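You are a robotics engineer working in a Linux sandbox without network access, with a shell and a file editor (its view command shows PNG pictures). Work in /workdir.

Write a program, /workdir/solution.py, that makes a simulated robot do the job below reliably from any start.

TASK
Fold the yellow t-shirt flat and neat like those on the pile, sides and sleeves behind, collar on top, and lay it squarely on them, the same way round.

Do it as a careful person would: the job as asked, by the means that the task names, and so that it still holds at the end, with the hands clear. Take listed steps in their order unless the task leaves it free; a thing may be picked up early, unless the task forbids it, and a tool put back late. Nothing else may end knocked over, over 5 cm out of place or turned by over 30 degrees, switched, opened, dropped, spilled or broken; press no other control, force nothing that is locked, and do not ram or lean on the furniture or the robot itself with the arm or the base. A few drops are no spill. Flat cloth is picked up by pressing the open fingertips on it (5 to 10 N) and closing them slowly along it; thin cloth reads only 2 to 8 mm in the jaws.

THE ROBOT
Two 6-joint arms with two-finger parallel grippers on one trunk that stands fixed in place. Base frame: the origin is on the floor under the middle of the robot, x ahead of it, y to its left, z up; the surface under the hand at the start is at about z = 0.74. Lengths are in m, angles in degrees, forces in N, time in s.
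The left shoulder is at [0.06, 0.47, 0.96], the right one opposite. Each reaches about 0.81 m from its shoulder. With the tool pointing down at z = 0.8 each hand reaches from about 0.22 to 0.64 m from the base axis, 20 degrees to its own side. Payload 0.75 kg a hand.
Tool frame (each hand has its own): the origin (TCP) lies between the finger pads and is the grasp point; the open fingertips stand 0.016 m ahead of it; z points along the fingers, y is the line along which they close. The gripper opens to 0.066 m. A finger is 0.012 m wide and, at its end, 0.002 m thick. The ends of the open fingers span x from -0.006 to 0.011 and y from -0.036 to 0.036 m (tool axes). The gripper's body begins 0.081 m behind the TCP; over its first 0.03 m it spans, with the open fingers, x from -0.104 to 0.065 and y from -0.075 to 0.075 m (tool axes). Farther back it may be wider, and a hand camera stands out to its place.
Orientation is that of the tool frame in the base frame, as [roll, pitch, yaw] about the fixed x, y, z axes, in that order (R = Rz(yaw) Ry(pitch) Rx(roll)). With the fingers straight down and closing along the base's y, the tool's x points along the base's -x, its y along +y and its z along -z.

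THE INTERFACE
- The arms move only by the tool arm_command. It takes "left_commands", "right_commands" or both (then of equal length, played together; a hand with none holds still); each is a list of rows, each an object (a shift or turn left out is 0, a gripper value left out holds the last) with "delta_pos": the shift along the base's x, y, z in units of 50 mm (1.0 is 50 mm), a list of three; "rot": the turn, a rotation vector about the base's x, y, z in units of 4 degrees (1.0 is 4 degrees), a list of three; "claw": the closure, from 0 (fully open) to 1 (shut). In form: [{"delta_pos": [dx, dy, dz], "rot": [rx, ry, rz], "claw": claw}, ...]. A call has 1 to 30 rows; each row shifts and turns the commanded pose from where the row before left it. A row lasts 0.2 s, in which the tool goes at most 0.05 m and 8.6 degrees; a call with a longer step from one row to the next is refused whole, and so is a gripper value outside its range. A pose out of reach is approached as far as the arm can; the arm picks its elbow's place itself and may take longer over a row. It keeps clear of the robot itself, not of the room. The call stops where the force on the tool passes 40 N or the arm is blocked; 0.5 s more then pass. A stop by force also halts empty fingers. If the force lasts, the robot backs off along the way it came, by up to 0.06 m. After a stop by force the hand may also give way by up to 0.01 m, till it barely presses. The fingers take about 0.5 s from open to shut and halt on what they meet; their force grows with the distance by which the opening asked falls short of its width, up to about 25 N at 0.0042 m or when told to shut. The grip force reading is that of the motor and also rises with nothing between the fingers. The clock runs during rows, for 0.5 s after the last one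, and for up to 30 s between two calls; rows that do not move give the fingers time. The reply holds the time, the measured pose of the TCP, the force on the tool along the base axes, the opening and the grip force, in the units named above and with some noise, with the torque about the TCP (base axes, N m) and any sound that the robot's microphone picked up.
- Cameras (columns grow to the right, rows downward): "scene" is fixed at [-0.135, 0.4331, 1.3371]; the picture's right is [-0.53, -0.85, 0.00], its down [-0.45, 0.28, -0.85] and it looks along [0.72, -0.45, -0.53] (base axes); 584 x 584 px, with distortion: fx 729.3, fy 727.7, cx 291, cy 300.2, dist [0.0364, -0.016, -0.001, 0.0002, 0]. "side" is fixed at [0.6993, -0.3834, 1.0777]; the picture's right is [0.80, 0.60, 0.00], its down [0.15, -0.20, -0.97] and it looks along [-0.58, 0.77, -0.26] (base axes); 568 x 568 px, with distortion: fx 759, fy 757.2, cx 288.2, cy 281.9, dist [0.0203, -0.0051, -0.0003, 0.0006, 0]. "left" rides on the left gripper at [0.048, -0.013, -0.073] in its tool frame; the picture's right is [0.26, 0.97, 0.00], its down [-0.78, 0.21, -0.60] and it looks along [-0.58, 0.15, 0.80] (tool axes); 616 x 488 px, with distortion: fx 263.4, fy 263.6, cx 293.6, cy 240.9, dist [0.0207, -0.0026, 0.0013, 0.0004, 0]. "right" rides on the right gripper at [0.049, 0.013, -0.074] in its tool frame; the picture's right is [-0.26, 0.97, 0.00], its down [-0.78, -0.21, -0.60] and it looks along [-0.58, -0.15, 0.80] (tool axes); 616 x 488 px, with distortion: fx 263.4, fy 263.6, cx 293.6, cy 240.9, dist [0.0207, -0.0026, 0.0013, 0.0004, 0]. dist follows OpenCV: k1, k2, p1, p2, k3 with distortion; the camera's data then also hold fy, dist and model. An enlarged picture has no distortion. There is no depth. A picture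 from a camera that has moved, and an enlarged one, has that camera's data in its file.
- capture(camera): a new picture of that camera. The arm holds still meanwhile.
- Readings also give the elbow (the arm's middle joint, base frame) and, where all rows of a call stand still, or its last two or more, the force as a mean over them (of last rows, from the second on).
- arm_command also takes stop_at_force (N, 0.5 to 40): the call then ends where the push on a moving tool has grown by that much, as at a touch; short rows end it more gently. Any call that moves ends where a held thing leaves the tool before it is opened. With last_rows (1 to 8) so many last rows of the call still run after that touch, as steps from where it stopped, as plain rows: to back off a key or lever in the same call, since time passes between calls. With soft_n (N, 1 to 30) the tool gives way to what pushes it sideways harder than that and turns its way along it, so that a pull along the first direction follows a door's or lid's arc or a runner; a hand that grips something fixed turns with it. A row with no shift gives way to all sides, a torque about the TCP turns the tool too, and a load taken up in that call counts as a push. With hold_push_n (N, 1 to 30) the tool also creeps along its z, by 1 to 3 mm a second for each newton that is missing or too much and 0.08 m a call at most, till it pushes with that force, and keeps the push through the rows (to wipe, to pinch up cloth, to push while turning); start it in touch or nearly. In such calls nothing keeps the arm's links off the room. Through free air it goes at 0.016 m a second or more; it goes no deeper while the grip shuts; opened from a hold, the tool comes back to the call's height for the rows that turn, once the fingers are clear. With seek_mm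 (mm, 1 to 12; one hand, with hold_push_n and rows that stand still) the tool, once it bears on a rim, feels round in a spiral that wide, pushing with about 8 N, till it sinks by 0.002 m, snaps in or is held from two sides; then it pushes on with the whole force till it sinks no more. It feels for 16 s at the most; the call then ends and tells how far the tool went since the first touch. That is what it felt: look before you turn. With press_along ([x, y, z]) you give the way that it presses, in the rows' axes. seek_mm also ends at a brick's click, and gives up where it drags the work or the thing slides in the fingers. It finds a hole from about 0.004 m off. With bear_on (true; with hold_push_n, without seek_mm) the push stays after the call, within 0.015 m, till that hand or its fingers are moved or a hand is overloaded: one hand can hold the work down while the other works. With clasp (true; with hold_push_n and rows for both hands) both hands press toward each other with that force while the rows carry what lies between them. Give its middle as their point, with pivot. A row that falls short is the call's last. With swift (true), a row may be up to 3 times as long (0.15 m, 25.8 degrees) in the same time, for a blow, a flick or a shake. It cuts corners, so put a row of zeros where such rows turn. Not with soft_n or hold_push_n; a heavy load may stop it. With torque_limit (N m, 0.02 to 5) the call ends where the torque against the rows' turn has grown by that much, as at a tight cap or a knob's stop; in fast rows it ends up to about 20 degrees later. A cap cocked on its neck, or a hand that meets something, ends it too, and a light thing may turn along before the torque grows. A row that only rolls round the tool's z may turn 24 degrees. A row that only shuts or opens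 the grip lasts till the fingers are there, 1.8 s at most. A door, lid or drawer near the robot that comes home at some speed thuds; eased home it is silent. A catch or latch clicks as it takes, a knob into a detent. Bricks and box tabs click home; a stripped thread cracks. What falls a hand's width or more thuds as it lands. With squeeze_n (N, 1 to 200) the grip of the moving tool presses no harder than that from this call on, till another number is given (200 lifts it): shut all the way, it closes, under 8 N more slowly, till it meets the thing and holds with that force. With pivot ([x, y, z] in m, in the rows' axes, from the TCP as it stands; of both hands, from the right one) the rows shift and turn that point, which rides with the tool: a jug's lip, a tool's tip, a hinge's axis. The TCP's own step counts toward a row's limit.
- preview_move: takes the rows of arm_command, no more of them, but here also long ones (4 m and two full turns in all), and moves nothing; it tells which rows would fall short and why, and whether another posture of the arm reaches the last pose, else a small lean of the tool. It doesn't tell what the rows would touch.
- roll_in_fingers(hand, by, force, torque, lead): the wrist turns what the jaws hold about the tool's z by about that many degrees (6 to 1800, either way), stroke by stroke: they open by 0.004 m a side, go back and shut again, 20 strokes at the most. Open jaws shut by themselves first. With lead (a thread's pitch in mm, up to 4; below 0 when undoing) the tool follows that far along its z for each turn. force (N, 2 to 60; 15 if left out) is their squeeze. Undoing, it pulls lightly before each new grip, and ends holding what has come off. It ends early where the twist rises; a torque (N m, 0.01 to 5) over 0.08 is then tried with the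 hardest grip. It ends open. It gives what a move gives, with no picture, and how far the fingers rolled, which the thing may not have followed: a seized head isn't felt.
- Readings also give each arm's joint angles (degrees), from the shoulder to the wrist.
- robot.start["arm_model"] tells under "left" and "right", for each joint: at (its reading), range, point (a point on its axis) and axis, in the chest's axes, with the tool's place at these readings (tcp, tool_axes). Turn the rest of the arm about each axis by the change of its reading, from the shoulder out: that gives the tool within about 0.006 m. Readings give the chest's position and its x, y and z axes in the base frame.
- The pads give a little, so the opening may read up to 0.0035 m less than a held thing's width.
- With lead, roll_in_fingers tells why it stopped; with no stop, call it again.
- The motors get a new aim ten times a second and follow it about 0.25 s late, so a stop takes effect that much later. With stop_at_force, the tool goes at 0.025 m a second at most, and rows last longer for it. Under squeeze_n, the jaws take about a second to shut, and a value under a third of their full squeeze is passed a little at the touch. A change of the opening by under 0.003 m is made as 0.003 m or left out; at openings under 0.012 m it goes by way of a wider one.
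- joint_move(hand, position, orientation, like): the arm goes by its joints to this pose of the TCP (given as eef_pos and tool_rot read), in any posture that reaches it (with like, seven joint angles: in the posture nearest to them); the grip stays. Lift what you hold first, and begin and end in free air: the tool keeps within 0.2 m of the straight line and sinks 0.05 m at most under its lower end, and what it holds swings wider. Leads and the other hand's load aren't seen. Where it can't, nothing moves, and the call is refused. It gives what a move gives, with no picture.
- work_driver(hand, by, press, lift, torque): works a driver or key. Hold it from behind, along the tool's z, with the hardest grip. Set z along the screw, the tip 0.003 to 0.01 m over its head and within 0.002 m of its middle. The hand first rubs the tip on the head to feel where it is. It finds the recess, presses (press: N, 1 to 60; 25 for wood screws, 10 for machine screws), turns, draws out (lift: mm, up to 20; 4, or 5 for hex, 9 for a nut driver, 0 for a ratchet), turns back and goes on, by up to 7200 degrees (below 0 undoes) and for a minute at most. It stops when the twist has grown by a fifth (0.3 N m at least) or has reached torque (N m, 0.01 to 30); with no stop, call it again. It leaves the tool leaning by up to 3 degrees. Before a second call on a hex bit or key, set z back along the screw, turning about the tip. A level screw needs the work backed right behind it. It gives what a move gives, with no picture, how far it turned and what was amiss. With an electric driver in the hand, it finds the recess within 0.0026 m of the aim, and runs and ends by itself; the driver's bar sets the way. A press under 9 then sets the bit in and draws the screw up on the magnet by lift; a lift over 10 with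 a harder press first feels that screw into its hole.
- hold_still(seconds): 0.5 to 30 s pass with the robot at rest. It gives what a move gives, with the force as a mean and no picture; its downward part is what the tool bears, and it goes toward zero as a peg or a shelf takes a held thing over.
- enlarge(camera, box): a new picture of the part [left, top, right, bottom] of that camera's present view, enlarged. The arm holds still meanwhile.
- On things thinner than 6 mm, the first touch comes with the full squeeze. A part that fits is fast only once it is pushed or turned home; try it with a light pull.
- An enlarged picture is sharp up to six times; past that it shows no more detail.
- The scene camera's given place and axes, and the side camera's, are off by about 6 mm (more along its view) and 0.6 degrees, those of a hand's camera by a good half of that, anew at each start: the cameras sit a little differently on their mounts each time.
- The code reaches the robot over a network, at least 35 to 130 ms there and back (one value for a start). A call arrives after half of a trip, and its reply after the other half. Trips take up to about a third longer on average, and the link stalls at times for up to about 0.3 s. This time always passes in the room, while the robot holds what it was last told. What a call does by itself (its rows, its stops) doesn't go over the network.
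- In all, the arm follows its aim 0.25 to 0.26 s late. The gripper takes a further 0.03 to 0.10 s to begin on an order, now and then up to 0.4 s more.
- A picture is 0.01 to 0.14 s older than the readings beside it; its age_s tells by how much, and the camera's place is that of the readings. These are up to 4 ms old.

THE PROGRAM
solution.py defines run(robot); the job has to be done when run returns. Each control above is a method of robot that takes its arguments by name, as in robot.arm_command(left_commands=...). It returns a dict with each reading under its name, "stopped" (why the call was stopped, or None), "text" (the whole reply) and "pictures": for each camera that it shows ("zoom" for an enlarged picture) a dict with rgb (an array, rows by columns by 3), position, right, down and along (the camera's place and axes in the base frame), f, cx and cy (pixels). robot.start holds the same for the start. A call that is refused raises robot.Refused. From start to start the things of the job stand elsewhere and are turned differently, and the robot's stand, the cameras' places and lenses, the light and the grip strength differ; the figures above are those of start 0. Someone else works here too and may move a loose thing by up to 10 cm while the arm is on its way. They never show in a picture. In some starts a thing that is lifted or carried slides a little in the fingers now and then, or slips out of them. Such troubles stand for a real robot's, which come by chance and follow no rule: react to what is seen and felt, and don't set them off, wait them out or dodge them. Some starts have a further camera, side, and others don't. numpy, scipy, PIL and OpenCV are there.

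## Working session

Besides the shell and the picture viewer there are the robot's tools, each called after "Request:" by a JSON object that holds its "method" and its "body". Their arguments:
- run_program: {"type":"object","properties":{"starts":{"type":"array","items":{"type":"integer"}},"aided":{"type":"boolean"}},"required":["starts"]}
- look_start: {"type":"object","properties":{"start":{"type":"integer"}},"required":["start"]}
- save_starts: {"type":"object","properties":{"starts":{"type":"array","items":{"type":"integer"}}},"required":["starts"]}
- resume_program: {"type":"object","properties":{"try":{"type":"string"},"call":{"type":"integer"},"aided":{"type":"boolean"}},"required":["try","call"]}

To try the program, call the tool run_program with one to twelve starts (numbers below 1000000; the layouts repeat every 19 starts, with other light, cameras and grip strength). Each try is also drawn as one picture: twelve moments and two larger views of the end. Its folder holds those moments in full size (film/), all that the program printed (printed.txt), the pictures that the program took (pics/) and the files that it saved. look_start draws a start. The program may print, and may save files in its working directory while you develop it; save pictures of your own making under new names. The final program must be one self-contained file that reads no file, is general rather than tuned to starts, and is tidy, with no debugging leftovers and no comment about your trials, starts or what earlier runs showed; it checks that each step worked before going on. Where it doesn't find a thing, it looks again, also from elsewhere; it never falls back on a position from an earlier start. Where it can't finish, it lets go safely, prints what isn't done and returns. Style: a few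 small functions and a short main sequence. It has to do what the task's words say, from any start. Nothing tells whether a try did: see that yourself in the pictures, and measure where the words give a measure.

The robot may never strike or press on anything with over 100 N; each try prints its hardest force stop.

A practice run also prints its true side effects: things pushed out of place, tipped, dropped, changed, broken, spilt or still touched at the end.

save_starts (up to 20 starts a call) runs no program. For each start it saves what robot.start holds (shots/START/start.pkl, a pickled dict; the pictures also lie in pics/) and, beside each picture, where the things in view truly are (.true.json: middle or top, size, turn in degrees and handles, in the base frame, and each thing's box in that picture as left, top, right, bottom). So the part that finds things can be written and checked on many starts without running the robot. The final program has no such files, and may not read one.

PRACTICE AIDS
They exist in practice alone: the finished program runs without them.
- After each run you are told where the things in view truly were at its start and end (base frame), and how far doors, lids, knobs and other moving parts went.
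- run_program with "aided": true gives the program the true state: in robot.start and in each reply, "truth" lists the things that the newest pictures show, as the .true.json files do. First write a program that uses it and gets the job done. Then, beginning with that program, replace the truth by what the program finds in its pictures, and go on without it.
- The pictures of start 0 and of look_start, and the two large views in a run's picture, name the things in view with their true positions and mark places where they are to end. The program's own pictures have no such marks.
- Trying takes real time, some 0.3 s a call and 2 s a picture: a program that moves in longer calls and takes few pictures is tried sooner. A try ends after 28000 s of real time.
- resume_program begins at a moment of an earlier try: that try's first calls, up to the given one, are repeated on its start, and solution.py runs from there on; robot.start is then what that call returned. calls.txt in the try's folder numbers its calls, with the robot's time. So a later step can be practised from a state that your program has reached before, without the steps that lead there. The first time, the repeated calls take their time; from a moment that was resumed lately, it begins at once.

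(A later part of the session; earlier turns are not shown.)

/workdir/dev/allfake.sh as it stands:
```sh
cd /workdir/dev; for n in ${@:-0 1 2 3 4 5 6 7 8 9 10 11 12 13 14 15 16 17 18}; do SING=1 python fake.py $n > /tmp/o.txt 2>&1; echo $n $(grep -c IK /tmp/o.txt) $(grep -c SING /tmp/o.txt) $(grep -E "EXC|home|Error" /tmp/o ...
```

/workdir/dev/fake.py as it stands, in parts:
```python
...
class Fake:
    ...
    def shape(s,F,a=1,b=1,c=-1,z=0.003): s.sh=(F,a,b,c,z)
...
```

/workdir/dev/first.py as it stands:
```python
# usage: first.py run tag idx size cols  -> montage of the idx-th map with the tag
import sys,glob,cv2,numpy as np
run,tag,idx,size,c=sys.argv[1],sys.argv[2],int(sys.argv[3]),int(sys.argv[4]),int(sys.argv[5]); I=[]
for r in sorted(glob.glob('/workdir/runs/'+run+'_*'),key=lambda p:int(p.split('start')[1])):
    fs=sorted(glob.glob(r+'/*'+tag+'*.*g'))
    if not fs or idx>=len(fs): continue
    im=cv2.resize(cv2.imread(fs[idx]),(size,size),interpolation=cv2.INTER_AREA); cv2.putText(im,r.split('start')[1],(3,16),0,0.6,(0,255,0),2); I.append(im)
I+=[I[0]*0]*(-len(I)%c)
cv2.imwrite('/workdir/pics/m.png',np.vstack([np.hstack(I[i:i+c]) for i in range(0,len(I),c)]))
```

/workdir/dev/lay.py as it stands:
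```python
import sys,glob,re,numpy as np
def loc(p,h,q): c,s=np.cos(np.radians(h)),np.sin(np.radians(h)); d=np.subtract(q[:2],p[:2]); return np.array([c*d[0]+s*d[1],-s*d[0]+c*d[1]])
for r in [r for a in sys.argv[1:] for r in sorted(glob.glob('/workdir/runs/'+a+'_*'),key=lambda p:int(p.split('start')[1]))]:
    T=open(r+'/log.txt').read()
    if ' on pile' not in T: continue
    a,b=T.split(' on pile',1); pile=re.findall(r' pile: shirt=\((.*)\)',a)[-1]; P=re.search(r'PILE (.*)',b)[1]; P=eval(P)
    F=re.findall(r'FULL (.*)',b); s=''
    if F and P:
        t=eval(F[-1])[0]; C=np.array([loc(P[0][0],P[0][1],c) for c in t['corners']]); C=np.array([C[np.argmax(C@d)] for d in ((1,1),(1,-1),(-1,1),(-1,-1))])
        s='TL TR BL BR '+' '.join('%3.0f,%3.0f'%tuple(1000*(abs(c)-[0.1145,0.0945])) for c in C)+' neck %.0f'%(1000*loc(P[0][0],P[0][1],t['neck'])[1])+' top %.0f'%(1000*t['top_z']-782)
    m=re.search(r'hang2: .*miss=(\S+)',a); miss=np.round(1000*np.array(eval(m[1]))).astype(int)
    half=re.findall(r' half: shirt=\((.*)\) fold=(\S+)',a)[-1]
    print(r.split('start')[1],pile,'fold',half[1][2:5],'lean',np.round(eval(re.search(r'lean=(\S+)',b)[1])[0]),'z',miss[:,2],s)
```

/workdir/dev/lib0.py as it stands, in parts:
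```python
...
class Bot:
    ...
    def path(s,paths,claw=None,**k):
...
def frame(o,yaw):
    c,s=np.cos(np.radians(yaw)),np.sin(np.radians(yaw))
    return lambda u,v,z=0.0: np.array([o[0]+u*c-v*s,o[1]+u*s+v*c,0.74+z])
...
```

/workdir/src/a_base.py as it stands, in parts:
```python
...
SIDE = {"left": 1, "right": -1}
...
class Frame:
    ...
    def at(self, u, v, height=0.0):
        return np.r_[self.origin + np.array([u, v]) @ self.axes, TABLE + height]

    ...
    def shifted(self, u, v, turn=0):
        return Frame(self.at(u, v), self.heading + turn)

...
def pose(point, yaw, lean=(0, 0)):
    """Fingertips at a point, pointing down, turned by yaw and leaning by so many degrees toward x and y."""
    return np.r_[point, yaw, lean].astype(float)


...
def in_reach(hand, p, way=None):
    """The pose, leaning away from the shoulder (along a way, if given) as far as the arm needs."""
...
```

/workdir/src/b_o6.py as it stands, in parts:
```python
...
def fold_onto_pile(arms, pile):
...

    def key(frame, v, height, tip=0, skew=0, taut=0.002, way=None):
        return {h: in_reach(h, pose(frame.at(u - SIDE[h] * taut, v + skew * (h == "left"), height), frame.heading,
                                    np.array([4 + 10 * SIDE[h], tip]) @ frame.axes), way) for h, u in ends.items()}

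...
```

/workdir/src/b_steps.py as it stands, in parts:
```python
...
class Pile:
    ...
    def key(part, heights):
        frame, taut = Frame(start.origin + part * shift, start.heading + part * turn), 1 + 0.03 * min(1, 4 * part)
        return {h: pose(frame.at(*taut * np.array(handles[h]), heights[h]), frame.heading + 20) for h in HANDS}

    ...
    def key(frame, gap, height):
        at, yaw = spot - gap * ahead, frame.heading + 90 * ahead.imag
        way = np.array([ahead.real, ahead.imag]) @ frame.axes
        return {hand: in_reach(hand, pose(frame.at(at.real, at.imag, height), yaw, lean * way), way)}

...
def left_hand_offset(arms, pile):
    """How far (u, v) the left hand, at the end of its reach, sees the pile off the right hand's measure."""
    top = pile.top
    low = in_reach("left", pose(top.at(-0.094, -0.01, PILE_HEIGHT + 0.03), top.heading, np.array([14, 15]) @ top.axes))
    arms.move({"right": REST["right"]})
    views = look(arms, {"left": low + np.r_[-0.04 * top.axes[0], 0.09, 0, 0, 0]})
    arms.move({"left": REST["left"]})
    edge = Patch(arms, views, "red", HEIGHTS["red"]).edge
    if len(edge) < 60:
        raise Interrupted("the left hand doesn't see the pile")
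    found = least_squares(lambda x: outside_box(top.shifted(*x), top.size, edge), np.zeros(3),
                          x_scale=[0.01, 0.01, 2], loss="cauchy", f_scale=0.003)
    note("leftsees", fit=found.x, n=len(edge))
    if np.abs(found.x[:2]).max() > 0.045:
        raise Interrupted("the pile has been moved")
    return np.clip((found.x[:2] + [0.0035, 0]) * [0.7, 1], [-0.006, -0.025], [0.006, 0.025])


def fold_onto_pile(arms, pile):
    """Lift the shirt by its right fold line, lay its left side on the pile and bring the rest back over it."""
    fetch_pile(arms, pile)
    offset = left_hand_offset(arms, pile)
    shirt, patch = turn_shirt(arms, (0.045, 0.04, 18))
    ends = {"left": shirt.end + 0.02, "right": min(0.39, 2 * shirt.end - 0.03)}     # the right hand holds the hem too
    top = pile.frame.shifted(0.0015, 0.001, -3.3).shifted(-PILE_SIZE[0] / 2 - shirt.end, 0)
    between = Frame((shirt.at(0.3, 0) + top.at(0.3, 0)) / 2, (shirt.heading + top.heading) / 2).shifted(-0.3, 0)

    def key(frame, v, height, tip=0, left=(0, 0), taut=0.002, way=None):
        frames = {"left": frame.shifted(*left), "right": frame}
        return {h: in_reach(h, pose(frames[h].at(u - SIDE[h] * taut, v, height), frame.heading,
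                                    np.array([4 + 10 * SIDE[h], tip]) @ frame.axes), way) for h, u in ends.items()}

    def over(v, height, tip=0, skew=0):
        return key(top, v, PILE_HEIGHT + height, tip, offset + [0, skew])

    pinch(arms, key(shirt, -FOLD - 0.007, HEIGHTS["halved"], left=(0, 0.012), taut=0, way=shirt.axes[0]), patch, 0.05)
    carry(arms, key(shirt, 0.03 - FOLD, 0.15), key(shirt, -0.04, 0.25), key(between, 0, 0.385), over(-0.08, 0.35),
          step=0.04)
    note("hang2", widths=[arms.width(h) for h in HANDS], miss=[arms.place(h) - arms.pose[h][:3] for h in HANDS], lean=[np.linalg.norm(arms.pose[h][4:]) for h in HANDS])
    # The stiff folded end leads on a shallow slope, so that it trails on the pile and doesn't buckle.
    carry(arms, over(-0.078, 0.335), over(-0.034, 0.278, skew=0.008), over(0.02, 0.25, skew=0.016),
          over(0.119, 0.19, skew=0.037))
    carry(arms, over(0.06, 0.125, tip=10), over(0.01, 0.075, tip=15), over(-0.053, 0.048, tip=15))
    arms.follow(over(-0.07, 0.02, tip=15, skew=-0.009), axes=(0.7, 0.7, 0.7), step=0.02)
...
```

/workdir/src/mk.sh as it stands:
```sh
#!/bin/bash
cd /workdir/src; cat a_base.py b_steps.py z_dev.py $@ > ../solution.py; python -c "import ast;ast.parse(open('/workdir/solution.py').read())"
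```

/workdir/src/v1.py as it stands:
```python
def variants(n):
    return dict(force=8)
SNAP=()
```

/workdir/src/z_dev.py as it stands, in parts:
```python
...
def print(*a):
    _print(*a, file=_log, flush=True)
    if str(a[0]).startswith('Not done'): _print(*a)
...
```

View /workdir/runs/051_start144/film.png

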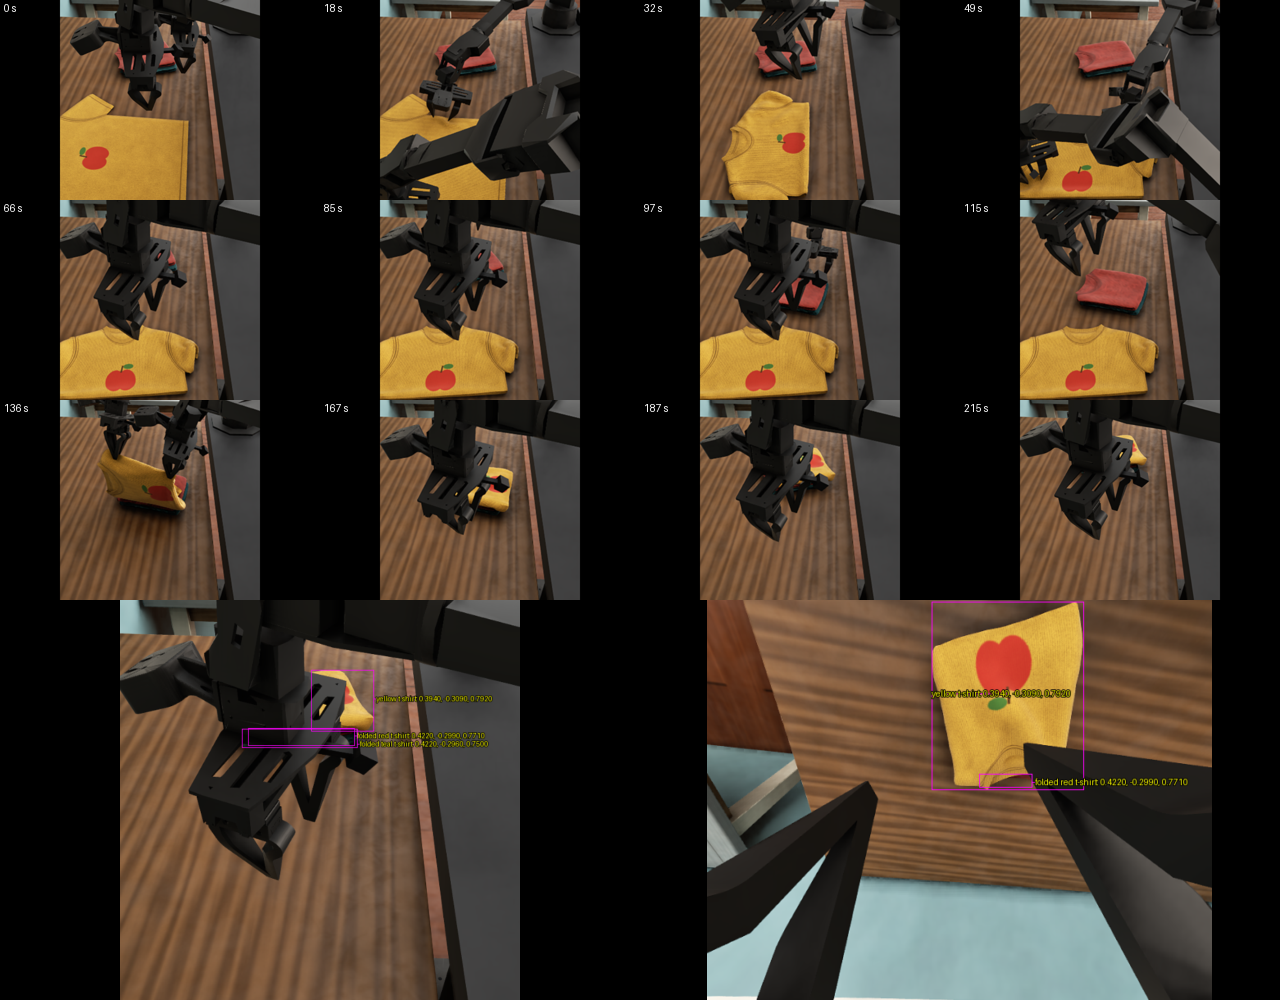

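```bash
cd /workdir/src; python - <<'E'
b=open('b_steps.py').read()
def rep(s,o,n):
    assert s.count(o)==1,(s.count(o),o); return s.replace(o,n)
b=rep(b,"    return np.clip((found.x[:2] + [0.0035, 0]) * [0.7, 1], [-0.006, -0.025], [0.006, 0.025])\n","    return np.clip(found.x[:2], [-0.018, -0.03], [0.01, 0.03])\n")
b=rep(b,"    offset = left_hand_offset(arms, pile)\n","    ahead, aside = left_hand_offset(arms, pile)\n")
b=rep(b,'shifted(0.0015, 0.001, -3.3)','shifted(0.012 + 0.8 * ahead, 0.001, -3.3)')
b=rep(b,'''    def key(frame, v, height, tip=0, left=(0, 0), taut=0.002, way=None):
        frames = {"left": frame.shifted(*left), "right": frame}
        return {h: in_reach(h, pose(frames[h].at(u - SIDE[h] * taut, v, height), frame.heading,
''','''    def key(frame, v, height, tip=0, skew=0, taut=0.002, way=None):
        return {h: in_reach(h, pose(frame.at(u - SIDE[h] * taut, v + skew * (h == "left"), height), frame.heading,
''')
b=rep(b,"tip, offset + [0, skew])","tip, skew + aside)")
b=rep(b,"left=(0, 0.012)","skew=0.012")
open('b_steps.py','w').write(b)
E
sed -n '/^def fetch_pile/,/^def pat_flat/p' b_steps.py; bash mk.sh v1.py; cd ..; bash dev/allfake.sh 11
```

```text
def fetch_pile(arms, pile):
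    """Slide the pile to where both hands reach over it."""
    arms.move(REST)
    pile.measure()
    goal = Frame((np.clip((pile.home or pile.frame).origin[0] - 0.04, 0.39, 0.42), -0.12), -18)
    slide_pile(arms, pile, goal, (0.03, 0.018, 13))


def left_hand_offset(arms, pile):
    """How far (u, v) the left hand, at the end of its reach, sees the pile off the right hand's measure."""
    top = pile.top
    low = in_reach("left", pose(top.at(-0.094, -0.01, PILE_HEIGHT + 0.03), top.heading, np.array([14, 15]) @ top.axes))
    arms.move({"right": REST["right"]})
    views = look(arms, {"left": low + np.r_[-0.04 * top.axes[0], 0.09, 0, 0, 0]})
    arms.move({"left": REST["left"]})
    edge = Patch(arms, views, "red", HEIGHTS["red"]).edge
    if len(edge) < 60:
        raise Interrupted("the left hand doesn't see the pile")
    found = least_squares(lambda x: outside_box(top.shifted(*x), top.size, edge), np.zeros(3),
                          x_scale=[0.01, 0.01, 2], loss="cauchy", f_scale=0.003)
    note("leftsees", fit=found.x, n=len(edge))
    if np.abs(found.x[:2]).max() > 0.045:
        raise Interrupted("the pile has been moved")
    return np.clip(found.x[:2], [-0.018, -0.03], [0.01, 0.03])


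def fold_onto_pile(arms, pile):
    """Lift the shirt by its right fold line, lay its left side on the pile and bring the rest back over it."""
    fetch_pile(arms, pile)
    ahead, aside = left_hand_offset(arms, pile)
    shirt, patch = turn_shirt(arms, (0.045, 0.04, 18))
    ends = {"left": shirt.end + 0.02, "right": min(0.39, 2 * shirt.end - 0.03)}     # the right hand holds the hem too
    top = pile.frame.shifted(0.012 + 0.8 * ahead, 0.001, -3.3).shifted(-PILE_SIZE[0] / 2 - shirt.end, 0)
    between = Frame((shirt.at(0.3, 0) + top.at(0.3, 0)) / 2, (shirt.heading + top.heading) / 2).shifted(-0.3, 0)

    def key(frame, v, height, tip=0, skew=0, taut=0.002, way=None):
        return {h: in_reach(h, pose(frame.at(u - SIDE[h] * taut, v + skew * (h == "left"), height), frame.heading,
                                    np.array([4 + 10 * SIDE[h], tip]) @ frame.axes), way) for h, u in ends.items()}

    def over(v, height, tip=0, skew=0):
        return key(top, v, PILE_HEIGHT + height, tip, skew + aside)

    pinch(arms, key(shirt, -FOLD - 0.007, HEIGHTS["halved"], skew=0.012, taut=0, way=shirt.axes[0]), patch, 0.05)
    carry(arms, key(shirt, 0.03 - FOLD, 0.15), key(shirt, -0.04, 0.25), key(between, 0, 0.385), over(-0.08, 0.35),
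          step=0.04)
    note("hang2", widths=[arms.width(h) for h in HANDS], miss=[arms.place(h) - arms.pose[h][:3] for h in HANDS], lean=[np.linalg.norm(arms.pose[h][4:]) for h in HANDS])
    # The stiff folded end leads on a shallow slope, so that it trails on the pile and doesn't buckle.
    carry(arms, over(-0.078, 0.335), over(-0.034, 0.278, skew=0.008), over(0.02, 0.25, skew=0.016),
          over(0.119, 0.19, skew=0.037))
    carry(arms, over(0.06, 0.125, tip=10), over(0.01, 0.075, tip=15), over(-0.053, 0.048, tip=15))
    arms.follow(over(-0.07, 0.02, tip=15, skew=-0.009), axes=(0.7, 0.7, 0.7), step=0.02)
    note("on pile", widths=[arms.width(h) for h in HANDS], lean=[arms.pose[h][4:] @ top.axes.T for h in HANDS])
    let_go(arms, HANDS, 0.03, -0.015 * top.axes[1])
    arms.move({"left": REST["left"]})


def pat_flat(arms, pile):
11 0 0 home miss [-0.008 -0.002] 2 R(0,1)0.02/8 R(0,1)0.16/-40 | L(0,-1)0.08/25 R(0,-1)0.10/8
```

Request:
{"method": "run_program", "body": {"starts": [153,156,157,159,160,162,163,164,169,170,171,187], "aided": true}}

```text
start 153: the program ran to its end; ended at 242 s after 207 calls; force stops 0; side effects: none; picture: runs/052_start153/film.png
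truly, at the start (base frame, m): yellow t-shirt middle [0.471, 0.036, 0.742], its own corners (two of the hem, then the upper outer ends) [[0.315, 0.274, 0.742], [0.195, -0.036, 0.742], [0.487, -0.241, 0.743], [0.669, 0.23, 0.743]], the middle of its top edge [0.66, -0.038, 0.742], 100% lying open
truly, at the end (base frame, m): yellow t-shirt middle [0.479, -0.455, 0.793], its own corners (two of the hem, then the upper outer ends) [[0.563, -0.452, 0.783], [0.571, -0.481, 0.783], [0.518, -0.421, 0.792], [0.489, -0.502, 0.782]], the middle of its top edge [0.596, -0.459, 0.783], 29% lying open; folded red t-shirt middle [0.485, -0.459, 0.771], turned -94.0 degrees; folded teal t-shirt middle [0.486, -0.461, 0.75], turned -95.0 degrees

start 156: the program ran to its end; ended at 252 s after 215 calls; force stops 0; side effects: none; picture: runs/052_start156/film.png
truly, at the start (base frame, m): yellow t-shirt middle [0.452, 0.077, 0.742], its own corners (two of the hem, then the upper outer ends) [[0.234, 0.26, 0.742], [0.209, -0.072, 0.742], [0.548, -0.184, 0.743], [0.585, 0.32, 0.743]], the middle of its top edge [0.654, 0.061, 0.742], 100% lying open
truly, at the end (base frame, m): yellow t-shirt middle [0.499, -0.339, 0.792], its own corners (two of the hem, then the upper outer ends) [[0.571, -0.279, 0.783], [0.587, -0.315, 0.783], [0.507, -0.289, 0.792], [0.555, -0.36, 0.782]], the middle of its top edge [0.602, -0.283, 0.783], 29% lying open; folded red t-shirt middle [0.515, -0.324, 0.771], turned -64.0 degrees; folded teal t-shirt middle [0.519, -0.319, 0.75], turned -64.0 degrees

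start 157: the program ran to its end; ended at 261 s after 209 calls; force stops 0; side effects: none; picture: runs/052_start157/film.png
truly, at the start (base frame, m): yellow t-shirt middle [0.461, -0.064, 0.742], its own corners (two of the hem, then the upper outer ends) [[0.253, 0.131, 0.742], [0.21, -0.199, 0.742], [0.542, -0.329, 0.743], [0.607, 0.171, 0.743]], the middle of its top edge [0.662, -0.09, 0.742], 100% lying open; folded red t-shirt middle [0.525, -0.506, 0.771], turned -81.0 degrees; folded teal t-shirt middle [0.524, -0.498, 0.75], turned -84.0 degrees
truly, at the end (base frame, m): yellow t-shirt middle [0.507, -0.483, 0.794], its own corners (two of the hem, then the upper outer ends) [[0.593, -0.458, 0.783], [0.596, -0.482, 0.783], [0.542, -0.452, 0.792], [0.54, -0.52, 0.783]], the middle of its top edge [0.623, -0.456, 0.783], 29% lying open; folded red t-shirt middle [0.515, -0.483, 0.771], turned -79.0 degrees; folded teal t-shirt middle [0.515, -0.476, 0.75], turned -79.0 degrees

start 159: the program ran to its end; ended at 201 s after 169 calls; force stops 0; side effects: none; picture: runs/052_start159/film.png
truly, at the start (base frame, m): yellow t-shirt middle [0.467, 0.075, 0.742], its own corners (two of the hem, then the upper outer ends) [[0.277, 0.289, 0.742], [0.205, -0.036, 0.742], [0.524, -0.196, 0.743], [0.634, 0.297, 0.743]], the middle of its top edge [0.665, 0.031, 0.742], 100% lying open; folded red t-shirt middle [0.358, -0.321, 0.771], turned -85.0 degrees; folded teal t-shirt middle [0.358, -0.315, 0.75], turned -88.0 degrees
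truly, at the end (base frame, m): yellow t-shirt middle [0.345, -0.316, 0.792], its own corners (two of the hem, then the upper outer ends) [[0.441, -0.272, 0.788], [0.445, -0.334, 0.783], [0.371, -0.27, 0.791], [0.376, -0.344, 0.783]], the middle of its top edge [0.457, -0.321, 0.789], 30% lying open; folded red t-shirt middle [0.361, -0.319, 0.771], turned -89.0 degrees; folded teal t-shirt middle [0.361, -0.316, 0.75], turned -90.0 degrees

start 160: the program ran to its end; ended at 243 s after 212 calls; force stops 0; side effects: none; picture: runs/052_start160/film.png
truly, at the start (base frame, m): yellow t-shirt middle [0.465, 0.096, 0.742], its own corners (two of the hem, then the upper outer ends) [[0.242, 0.273, 0.742], [0.226, -0.059, 0.742], [0.567, -0.162, 0.743], [0.592, 0.342, 0.743]], the middle of its top edge [0.668, 0.086, 0.742], 100% lying open; folded red t-shirt middle [0.384, -0.378, 0.771], turned -58.0 degrees; folded teal t-shirt middle [0.379, -0.379, 0.75], turned -61.0 degrees
truly, at the end (base frame, m): yellow t-shirt middle [0.384, -0.375, 0.793], its own corners (two of the hem, then the upper outer ends) [[0.454, -0.308, 0.783], [0.489, -0.349, 0.783], [0.387, -0.329, 0.796], [0.415, -0.39, 0.782]], the middle of its top edge [0.471, -0.307, 0.79], 28% lying open; folded red t-shirt middle [0.391, -0.374, 0.771], turned -53.0 degrees; folded teal t-shirt middle [0.391, -0.379, 0.75], turned -55.0 degrees

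start 162: the program ran to its end; ended at 205 s after 177 calls; force stops 0; side effects: none; picture: runs/052_start162/film.png
truly, at the start (base frame, m): yellow t-shirt middle [0.424, 0.115, 0.742], its own corners (two of the hem, then the upper outer ends) [[0.181, 0.265, 0.742], [0.205, -0.067, 0.742], [0.557, -0.128, 0.743], [0.521, 0.375, 0.743]], the middle of its top edge [0.627, 0.13, 0.742], 100% lying open; folded red t-shirt middle [0.33, -0.399, 0.771], turned -86.0 degrees; folded teal t-shirt middle [0.331, -0.394, 0.75], turned -89.0 degrees
truly, at the end (base frame, m): yellow t-shirt middle [0.315, -0.41, 0.792], its own corners (two of the hem, then the upper outer ends) [[0.391, -0.397, 0.783], [0.428, -0.446, 0.783], [0.334, -0.36, 0.791], [0.337, -0.444, 0.783]], the middle of its top edge [0.431, -0.412, 0.785], 29% lying open; folded red t-shirt middle [0.332, -0.409, 0.771], turned -90.0 degrees; folded teal t-shirt middle [0.331, -0.407, 0.75], turned -90.0 degrees

start 163: the program ran to its end; ended at 221 s after 184 calls; force stops 0; side effects: none; picture: runs/052_start163/film.png
truly, at the start (base frame, m): yellow t-shirt middle [0.497, 0.162, 0.742], its own corners (two of the hem, then the upper outer ends) [[0.273, 0.337, 0.742], [0.259, 0.005, 0.742], [0.602, -0.095, 0.743], [0.622, 0.409, 0.743]], the middle of its top edge [0.7, 0.153, 0.742], 100% lying open; folded red t-shirt middle [0.43, -0.306, 0.771], turned -72.0 degrees; folded teal t-shirt middle [0.428, -0.3, 0.75], turned -75.0 degrees
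truly, at the end (base frame, m): yellow t-shirt middle [0.414, -0.305, 0.793], its own corners (two of the hem, then the upper outer ends) [[0.495, -0.242, 0.783], [0.504, -0.293, 0.783], [0.456, -0.26, 0.79], [0.437, -0.336, 0.783]], the middle of its top edge [0.519, -0.26, 0.783], 29% lying open; folded red t-shirt middle [0.424, -0.299, 0.771], turned -74.0 degrees; folded teal t-shirt middle [0.426, -0.296, 0.75], turned -74.0 degrees

start 164: the program ran to its end; ended at 213 s after 181 calls; force stops 0; side effects: none; picture: runs/052_start164/film.png
truly, at the start (base frame, m): yellow t-shirt middle [0.414, -0.043, 0.742], its own corners (two of the hem, then the upper outer ends) [[0.186, 0.128, 0.742], [0.179, -0.205, 0.742], [0.524, -0.298, 0.743], [0.534, 0.207, 0.743]], the middle of its top edge [0.617, -0.047, 0.742], 100% lying open
truly, at the end (base frame, m): yellow t-shirt middle [0.436, -0.465, 0.793], its own corners (two of the hem, then the upper outer ends) [[0.521, -0.41, 0.783], [0.529, -0.452, 0.783], [0.456, -0.425, 0.79], [0.472, -0.498, 0.782]], the middle of its top edge [0.545, -0.434, 0.783], 29% lying open; folded red t-shirt middle [0.448, -0.464, 0.771], turned -73.0 degrees; folded teal t-shirt middle [0.447, -0.458, 0.75], turned -74.0 degrees

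start 169: the program ran to its end; ended at 137 s after 149 calls; force stops 0; side effects: none; picture: runs/052_start169/film.png
truly, at the start (base frame, m): yellow t-shirt middle [0.469, 0.026, 0.742], its own corners (two of the hem, then the upper outer ends) [[0.316, 0.268, 0.742], [0.192, -0.041, 0.742], [0.48, -0.25, 0.743], [0.67, 0.217, 0.743]], the middle of its top edge [0.657, -0.05, 0.742], 100% lying open; folded red t-shirt middle [0.502, -0.394, 0.771], turned -76.0 degrees; folded teal t-shirt middle [0.501, -0.385, 0.75], turned -79.0 degrees
truly, at the end (base frame, m): yellow t-shirt middle [0.437, 0.17, 0.746], its own corners (two of the hem, then the upper outer ends) [[0.601, 0.096, 0.742], [0.291, 0.098, 0.748], [0.261, 0.128, 0.741], [0.608, 0.18, 0.741]], the middle of its top edge [0.45, 0.052, 0.742], 55% lying open; folded red t-shirt middle [0.502, -0.394, 0.771], turned -76.0 degrees; folded teal t-shirt middle [0.501, -0.385, 0.75], turned -79.0 degrees
Not done: fold onto pile (the red t-shirt isn't in full view).
Not done: the yellow t-shirt doesn't lie neatly folded on the pile.

start 170: the program ran to its end; ended at 285 s after 249 calls; force stops 0; side effects: none; picture: runs/052_start170/film.png
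truly, at the start (base frame, m): yellow t-shirt middle [0.468, 0.099, 0.742], its own corners (two of the hem, then the upper outer ends) [[0.227, 0.251, 0.742], [0.247, -0.081, 0.742], [0.598, -0.145, 0.743], [0.566, 0.358, 0.743]], the middle of its top edge [0.671, 0.112, 0.742], 100% lying open; folded red t-shirt middle [0.563, -0.354, 0.771], turned -114.0 degrees; folded teal t-shirt middle [0.561, -0.345, 0.75], turned -117.0 degrees
truly, at the end (base frame, m): yellow t-shirt middle [0.547, -0.342, 0.794], its own corners (two of the hem, then the upper outer ends) [[0.611, -0.379, 0.783], [0.616, -0.402, 0.788], [0.6, -0.339, 0.796], [0.55, -0.378, 0.782]], the middle of its top edge [0.657, -0.392, 0.783], 28% lying open; folded red t-shirt middle [0.56, -0.35, 0.771], turned -113.0 degrees; folded teal t-shirt middle [0.557, -0.353, 0.75], turned -111.0 degrees

start 171: the program ran to its end; ended at 253 s after 218 calls; force stops 0; side effects: none; picture: runs/052_start171/film.png
truly, at the start (base frame, m): yellow t-shirt middle [0.449, 0.12, 0.742], its own corners (two of the hem, then the upper outer ends) [[0.229, 0.302, 0.742], [0.207, -0.03, 0.742], [0.547, -0.139, 0.743], [0.58, 0.365, 0.743]], the middle of its top edge [0.652, 0.107, 0.742], 100% lying open; folded red t-shirt middle [0.517, -0.366, 0.771], turned -92.0 degrees; folded teal t-shirt middle [0.515, -0.365, 0.75], turned -95.0 degrees
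truly, at the end (base frame, m): yellow t-shirt middle [0.505, -0.363, 0.793], its own corners (two of the hem, then the upper outer ends) [[0.593, -0.343, 0.783], [0.606, -0.385, 0.783], [0.535, -0.31, 0.791], [0.538, -0.401, 0.783]], the middle of its top edge [0.621, -0.361, 0.788], 28% lying open; folded red t-shirt middle [0.512, -0.364, 0.771], turned -85.0 degrees; folded teal t-shirt middle [0.516, -0.358, 0.75], turned -84.0 degrees

start 187: the program ran to its end; ended at 238 s after 197 calls; force stops 0; side effects: none; picture: runs/052_start187/film.png
truly, at the start (base frame, m): yellow t-shirt middle [0.464, -0.076, 0.742], its own corners (two of the hem, then the upper outer ends) [[0.248, 0.11, 0.742], [0.219, -0.222, 0.742], [0.557, -0.337, 0.743], [0.6, 0.166, 0.743]], the middle of its top edge [0.666, -0.093, 0.742], 100% lying open; folded red t-shirt middle [0.445, -0.492, 0.771], turned -79.0 degrees; folded teal t-shirt middle [0.445, -0.482, 0.75], turned -81.0 degrees
truly, at the end (base frame, m): yellow t-shirt middle [0.433, -0.507, 0.792], its own corners (two of the hem, then the upper outer ends) [[0.538, -0.459, 0.787], [0.543, -0.507, 0.783], [0.46, -0.446, 0.791], [0.465, -0.541, 0.783]], the middle of its top edge [0.538, -0.506, 0.793], 28% lying open; folded red t-shirt middle [0.44, -0.507, 0.771], turned -83.0 degrees; folded teal t-shirt middle [0.442, -0.499, 0.75], turned -83.0 degrees
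```

```bash
cd /workdir; cat runs/052_start169/log.txt | cut -c1-200; ls runs/052_start169/pics | head -80 | tr '\n' ' '; python dev/lay.py 052; python dev/stick.py 052; python dev/edges.py 052;  python dev/shear.py 052 2>/dev/null | tail -2; grep "again\|Not done" runs/052_*/log.txt | cut -c1-150; python dev/first.py 052 result -1 330 4
```

```text
V {'force': 8}
#12 t8 open: shirt=(0.244 0.113 -22.2) misfit=0.0127
   ERR [[0.0147,-0.0142,-0.0165,0.0257,-0.0023,-0.0041,-0.0024,-0.0019,-0.0037,0.0036],[0.0487,-0.0342,0.0107,-0.1121,0.0023,0.004,-0.0022,0.0047,0.0032,0.0187]]
   TRUE [[0.316,0.268,0.742],[0.192,-0.041,0.742]] gap 0.333 sl [[0.48,-0.25,0.743],[0.67,0.217,0.743]] neck [0.657,-0.05,0.742] top 0.748
#12 t8 again: the yellow t-shirt doesn't lie open and flat:
#25 t20 open: shirt=(0.247 0.112 -21.5) misfit=0.0022
   ERR [[-0.0043,-0.016,-0.019,0.0179,-0.0013,-0.0027,-0.0023,-0.0026,-0.0028,0.004],[-0.0004,-0.0191,0.0068,-0.0184,0.0013,0.0027,-0.0022,0.0041,0.0003,0.0072]]
   TRUE [[0.316,0.268,0.742],[0.192,-0.041,0.742]] gap 0.333 sl [[0.48,-0.25,0.743],[0.67,0.217,0.743]] neck [0.657,-0.05,0.742] top 0.748
#35 t35 pinch: widths=[0.0038,0.0053] miss=[[0.0046,-0.0032,-0.001],[0.0005,0.0043,-0.0032]]
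#36 t38 hang1: widths=[0.0037,0.0045] z=[0.9835,0.9966]
#37 t42 laid: widths=[0.0037,0.0029]
#48 t50 half: shirt=(0.094 0.103 -0.1) fold=0.2079 misfit=0.0108 area=0.0826
   TRUE [[0.507,0.258,0.742],[0.464,-0.045,0.749]] gap 0.306 sl [[0.436,-0.078,0.741],[0.425,0.266,0.741]] neck [0.536,0.103,0.742] top 0.763
#68 t74 half: shirt=(0.393 0.481 -82.6) fold=0.2101 misfit=0.0102 area=0.0835
   TRUE [[0.601,0.096,0.742],[0.291,0.098,0.748]] gap 0.310 sl [[0.261,0.128,0.741],[0.608,0.18,0.741]] neck [0.45,0.052,0.742] top 0.762
#87 t89 again: the red t-shirt isn't in full view:
#107 t104 again: the red t-shirt isn't in full view:
#127 t119 again: the red t-shirt isn't in full view:
#147 t134 again: the red t-shirt isn't in full view:
Not done: fold onto pile (the red t-shirt isn't in full view).
Not done: the yellow t-shirt doesn't lie neatly folded on the pile.
wall 600
000_left.json 000_left.png 000_right.json 000_right.png 000_scene.json 000_scene.png 000_side.json 000_side.png 002_left.json 002_left.png 003_right.json 003_right.png 005_left.json 005_left.png 006_right.json 006_right.png 008_left.json 008_left.png 009_right.json 009_right.png 012_left.json 012_left.png 013_right.json 013_right.png 017_left.json 017_left.png 018_right.json 018_right.png 020_left.json 020_left.png 021_right.json 021_right.png 023_left.json 023_left.png 024_right.json 024_right.png 027_left.json 027_left.png 028_right.json 028_right.png 030_left.json 030_left.png 031_right.json 031_right.png 048_left.json 048_left.png 049_right.json 049_right.png 051_left.json 051_left.png 052_right.json 052_right.png 054_left.json 054_left.png 055_right.json 055_right.png 058_left.json 058_left.png 059_right.json 059_right.png 071_left.json 071_left.png 072_right.json 072_right.png 075_left.json 075_left.png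 076_right.json 076_right.png 078_left.json 078_left.png 079_right.json 079_right.png 083_right.json 083_right.png 085_right.json 085_right.png 087_right.json 087_right.png 089_right.json 089_right.png 153 0.412 -0.112 -17.9 fold 211 lean [35. -8.] z [-18 -21] TL TR BL BR -13,  1 -11, -7  -7,  1  -7,-11 neck 11 top 31
156 0.419 -0.131 -22.7 fold 209 lean [37. -6.] z [-14 -20] TL TR BL BR -27,  4 -26, -7  12,-10   9, -7 neck 3 top 30
157 0.416 -0.114 -16.5 fold 209 lean [35. -9.] z [-14 -21] TL TR BL BR -11, -2 -17, -8 -11, -5  -6,-11 neck 7 top 35
159 0.380 -0.112 -15.9 fold 217 lean [32. -8.] z [-15 -19] TL TR BL BR -26,  8 -21, -6   2,  4  -2, -6 neck -3 top 26
160 0.390 -0.118 -15.4 fold 217 lean [ 35. -12.] z [-17 -17] TL TR BL BR -11, -2 -23, -3  -9, -1  -9,-12 neck 5 top 32
162 0.374 -0.116 -20.0 fold 215 lean [31. -5.] z [-14 -22] TL TR BL BR -30,  2 -13, -9   3, -5  -8, -1 neck -3 top 28
163 0.381 -0.107 -11.8 fold 212 lean [ 32. -11.] z [-14 -20] TL TR BL BR -26,  6 -21,  2   2,-16  -5, -2 neck 12 top 32
164 0.409 -0.134 -12.9 fold 215 lean [ 36. -15.] z [-15 -19] TL TR BL BR -20,  4 -26, -3   2, -1   2,-18 neck 3 top 30
170 0.415 -0.120 -18.8 fold 211 lean [36. -8.] z [-14 -22] TL TR BL BR -14, -7 -20, -4   2,-12 -16, -3 neck 2 top 34
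171 0.404 -0.117 -19.7 fold 212 lean [35. -8.] z [-16 -22] TL TR BL BR -21,  1 -18, -1   0,-21  -5,-11 neck -6 top 30
187 0.404 -0.120 -17.5 fold 213 lean [ 37. -13.] z [-14 -20] TL TR BL BR  -8, -3 -19, -1 -12, -6  -8,-12 neck -12 top 29
153 body 220 x 183  full 237 x 191  out: collar 11 fold  7 left  2 right  5 fill 0.91
156 body 221 x 181  full 233 x 186  out: collar 10 fold  1 left  2 right  4 fill 0.93
157 body 220 x 178  full 235 x 184  out: collar 12 fold  2 left  2 right  4 fill 0.92
159 body 215 x 191  full 228 x 195  out: collar  9 fold  3 left  2 right  2 fill 0.93
160 body 218 x 189  full 233 x 197  out: collar 12 fold  3 left  2 right  6 fill 0.90
162 body 217 x 187  full 237 x 195  out: collar 11 fold 10 left  3 right  4 fill 0.89
163 body 220 x 183  full 232 x 195  out: collar  9 fold  2 left  3 right  9 fill 0.90
164 body 218 x 184  full 229 x 192  out: collar  9 fold  2 left  3 right  5 fill 0.92
170 body 218 x 180  full 239 x 187  out: collar 11 fold 10 left  3 right  4 fill 0.88
171 body 216 x 183  full 229 x 194  out: collar 11 fold  2 left  5 right  6 fill 0.89
187 body 216 x 182  full 222 x 195  out: collar  5 fold  2 left  5 right  8 fill 0.90
start near neck | after pat near neck | pile err u v | seen u0 u1 L | far near | left u, fold
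[[153.  -6.  -4.  -7.  -4.  -4.   2.   4.   2. 237.   2.   6.  -6. 211.]
 [156.   3.  -9.  12. -16.  -4.  -3.   0.  -8. 236.  -9.  16.  -9. 209.]
 [157.  -8.  -3.  -6.  -3.  -8.   5.   6.   4. 238.   0.   9.   1. 210.]
 [159.   0. -17.   2. -18.   0.   3.  -4.  -5. 225.  -7.   3.  -9. 218.]
 [160.  -7. -10.  -9. -10.   1.  -1.   8.   7. 230.   9.  -8.  -8. 218.]
 [162.   8. -13.   3. -15.  -0.   3.  -4.  -5. 235.  -2.   8.  -6. 215.]
 [163.   1. -11.   2. -13.  -7.   3.   1.  -2. 231.  -7.   9.   3. 213.]
 [164.  -1. -11.   2. -13.  -2.  -1.  -0.  -2. 230.  -3.   4.  -9. 215.]
 [170.  -1.  -9.   2. -11.  -1.  -1.   0.  -4. 243.   2.  12.  -4. 211.]
 [171. -11.  -6.   0.  -7.  -4.   1.   5.   5. 235.   4.   2.   0. 212.]
 [187. -11. -18.  -8. -18.   2.  -0.   4.   3. 222.   1.  -9. -14. 213.]]
[164.  -3. -10.  -0. -12.  -2.   1.   2.  -0. 233.  -1.   5.  -6. 213.] [9. 6. 4. 6. 5. 3. 2. 4. 5. 6. 5. 7. 5. 3.]
[  8.36 163.82  52.    -1.4    1.65   0.06  -1.01   5.82   6.49   4.97   5.55   1.37   2.8   -5.93   2.5  -83.66 213.22]
[5.48 9.01 0.   6.21 5.01 3.58 7.02 1.54 0.31 1.21 0.65 1.11 1.42 1.13 1.35 1.58 2.79]
runs/052_start169/log.txt:#12 t8 again: the yellow t-shirt doesn't lie open and flat:
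runs/052_start169/log.txt:#87 t89 again: the red t-shirt isn't in full view:
runs/052_start169/log.txt:#107 t104 again: the red t-shirt isn't in full view:
runs/052_start169/log.txt:#127 t119 again: the red t-shirt isn't in full view:
runs/052_start169/log.txt:#147 t134 again: the red t-shirt isn't in full view:
runs/052_start169/log.txt:Not done: fold onto pile (the red t-shirt isn't in full view).
runs/052_start169/log.txt:Not done: the yellow t-shirt doesn't lie neatly folded on the pile.
```

View /workdir/pics/m.png

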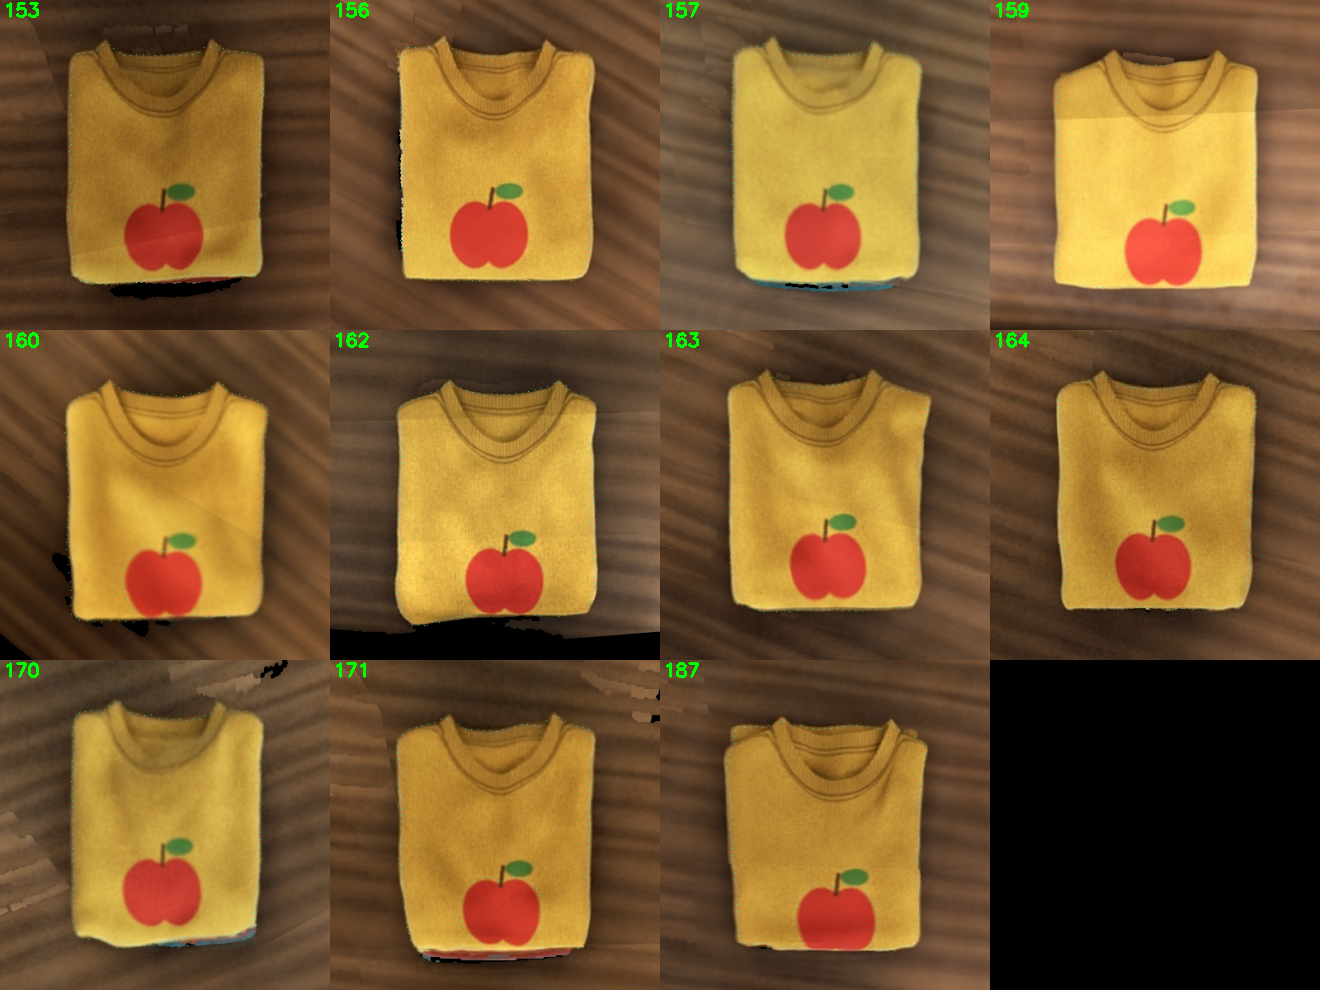

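```bash
cd /workdir; cat > dev/cls.py <<'E'
import sys,cv2,numpy as np,runpy
g=runpy.run_path('/workdir/src/a_base.py'); I=[]
for f in sys.argv[1:]:
    im=cv2.imread(f); s=g['sort_colours'](im[:,:,::-1],np.zeros(im.shape[:2],np.uint8))
    o=np.full_like(im,128); o[s['folded']==-1]=(0,0,0); o[s['red']==1]=(0,0,255); o[s['yellow']==1]=(0,255,255)
    I.append(np.vstack([im,o]))
cv2.imwrite('/workdir/pics/m.png',cv2.resize(np.hstack(I),None,fx=0.7,fy=0.7,interpolation=cv2.INTER_AREA))
E
python dev/cls.py runs/052_start169/pics/{083,087,006}_right.png
```

```text
(no output)
```

View /workdir/pics/m.png

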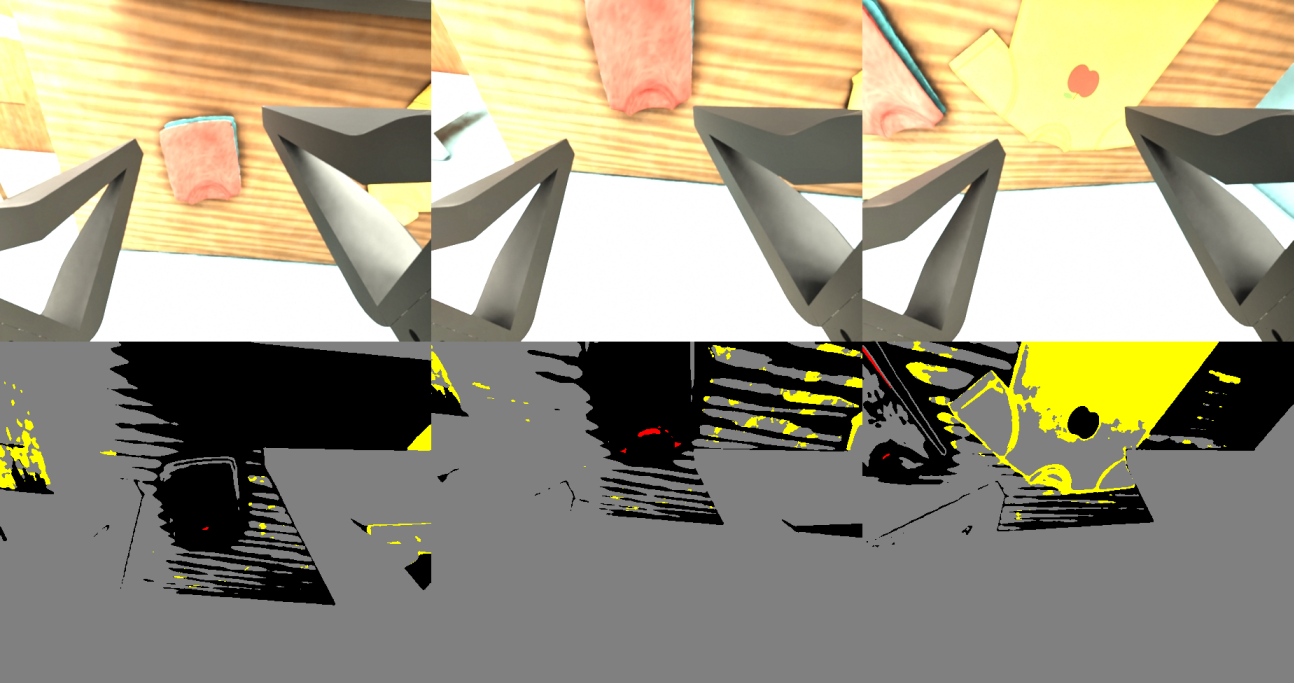

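```bash
cd /workdir; ls shots | tr '\n' ' '; du -sh runs; python - <<'E'
import glob,cv2,numpy as np,os,re
S={}
for r in sorted(glob.glob('runs/*')):
    s=int(r.split('start')[1])
    if os.path.exists(r+'/pics/006_right.png') and os.path.exists(r+'/pics/005_left.png'): S[s]=r
R=[]
for s,r in sorted(S.items()):
    o=[s]
    for f in ('005_left','006_right'):
        im=cv2.imread(r+'/pics/'+f+'.png')[:220,100:500].reshape(-1,3); o+=[*np.percentile(im[:,2],[20,80]),100*(im[:,2]>=250).mean()]
    R.append(o)
R=np.array(R); np.set_printoptions(precision=0,suppress=True,linewidth=200,threshold=9999); print(len(R))
print(R[np.argsort(-R[:,4])][:14]); print(R[np.argsort(-R[:,1])][:14]); print(R[np.argsort(R[:,5])][:6]); print(R[np.argsort(R[:,2])][:6]); print(np.corrcoef(R[:,1],R[:,4]))
E
python dev/cls.py runs/052_start169/pics/{000_scene,005_left,000_side}.png 2>&1 | tail -1; python - <<'E'
import cv2,numpy as np
I=[cv2.resize(cv2.imread('/workdir/runs/052_start169/pics/'+f+'.png'),(430,340)) for f in ('000_scene','000_side','000_right','005_left','075_left','076_right')]
cv2.imwrite('/workdir/pics/m.png',np.vstack([np.hstack(I[:3]),np.hstack(I[3:])]))
E
```

```text
0 1 10 11 12 13 14 15 16 17 18 19 2 20 21 22 23 24 25 26 27 28 29 3 30 31 32 33 34 35 36 37 38 4 5 6 7 8 9 7.0G	runs
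113
[[169.  95. 188.   0. 253. 255.  84.]
 [ 67. 118. 224.   0. 138. 236.   2.]
 [ 58.  97. 188.   0. 135. 242.   7.]
 [159. 132. 237.   0. 130. 216.   0.]
 [ 52. 111. 217.   0. 126. 224.   0.]
 [116. 122. 239.  13. 122. 223.   0.]
 [ 62. 107. 218.   0. 120. 235.   3.]
 [ 72.  95. 227.   3. 120. 238.   3.]
 [162.  75. 167.   0. 120. 226.   1.]
 [127. 119. 236.   5. 120. 223.   0.]
 [ 92. 105. 219.   0. 116. 210.   0.]
 [126. 106. 218.   0. 115. 220.   0.]
 [119. 123. 253.  28. 115. 227.   0.]
 [143. 112. 233.   1. 115. 210.   0.]]
[[159. 132. 237.   0. 130. 216.   0.]
 [137. 125. 247.  14. 114. 206.   0.]
 [119. 123. 253.  28. 115. 227.   0.]
 [116. 122. 239.  13. 122. 223.   0.]
 [ 61. 120. 228.   0. 100. 198.   0.]
 [127. 119. 236.   5. 120. 223.   0.]
 [124. 118. 222.   0. 115. 212.   0.]
 [ 67. 118. 224.   0. 138. 236.   2.]
 [ 39. 116. 235.   3.  99. 192.   0.]
 [ 64. 112. 220.   0.  77. 167.   0.]
 [143. 112. 233.   1. 115. 210.   0.]
 [ 99. 111. 233.   0.  99. 197.   0.]
 [ 52. 111. 217.   0. 126. 224.   0.]
 [  7. 110. 226.   0.  90. 195.   0.]]
[[139.  89. 189.   0.  74. 152.   0.]
 [ 59.  64. 147.   0.  77. 163.   0.]
 [ 64. 112. 220.   0.  77. 167.   0.]
 [ 41.  83. 187.   0.  84. 167.   0.]
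 [118.  90. 210.   0.  77. 168.   0.]
 [ 84.  81. 174.   0.  84. 168.   0.]]
[[  2.  58. 132.   0.  89. 199.   0.]
 [130.  63. 137.   0.  95. 200.   0.]
 [168.  71. 146.   0.  94. 188.   0.]
 [ 59.  64. 147.   0.  77. 163.   0.]
 [187.  68. 148.   0.  86. 183.   0.]
 [149.  75. 149.   0.  99. 196.   0.]]
[[1. 0.]
 [0. 1.]]
ValueError: all the input array dimensions except for the concatenation axis must match exactly, but along dimension 0, the array at index 0 has size 1168 and the array at index 1 has size 976
```

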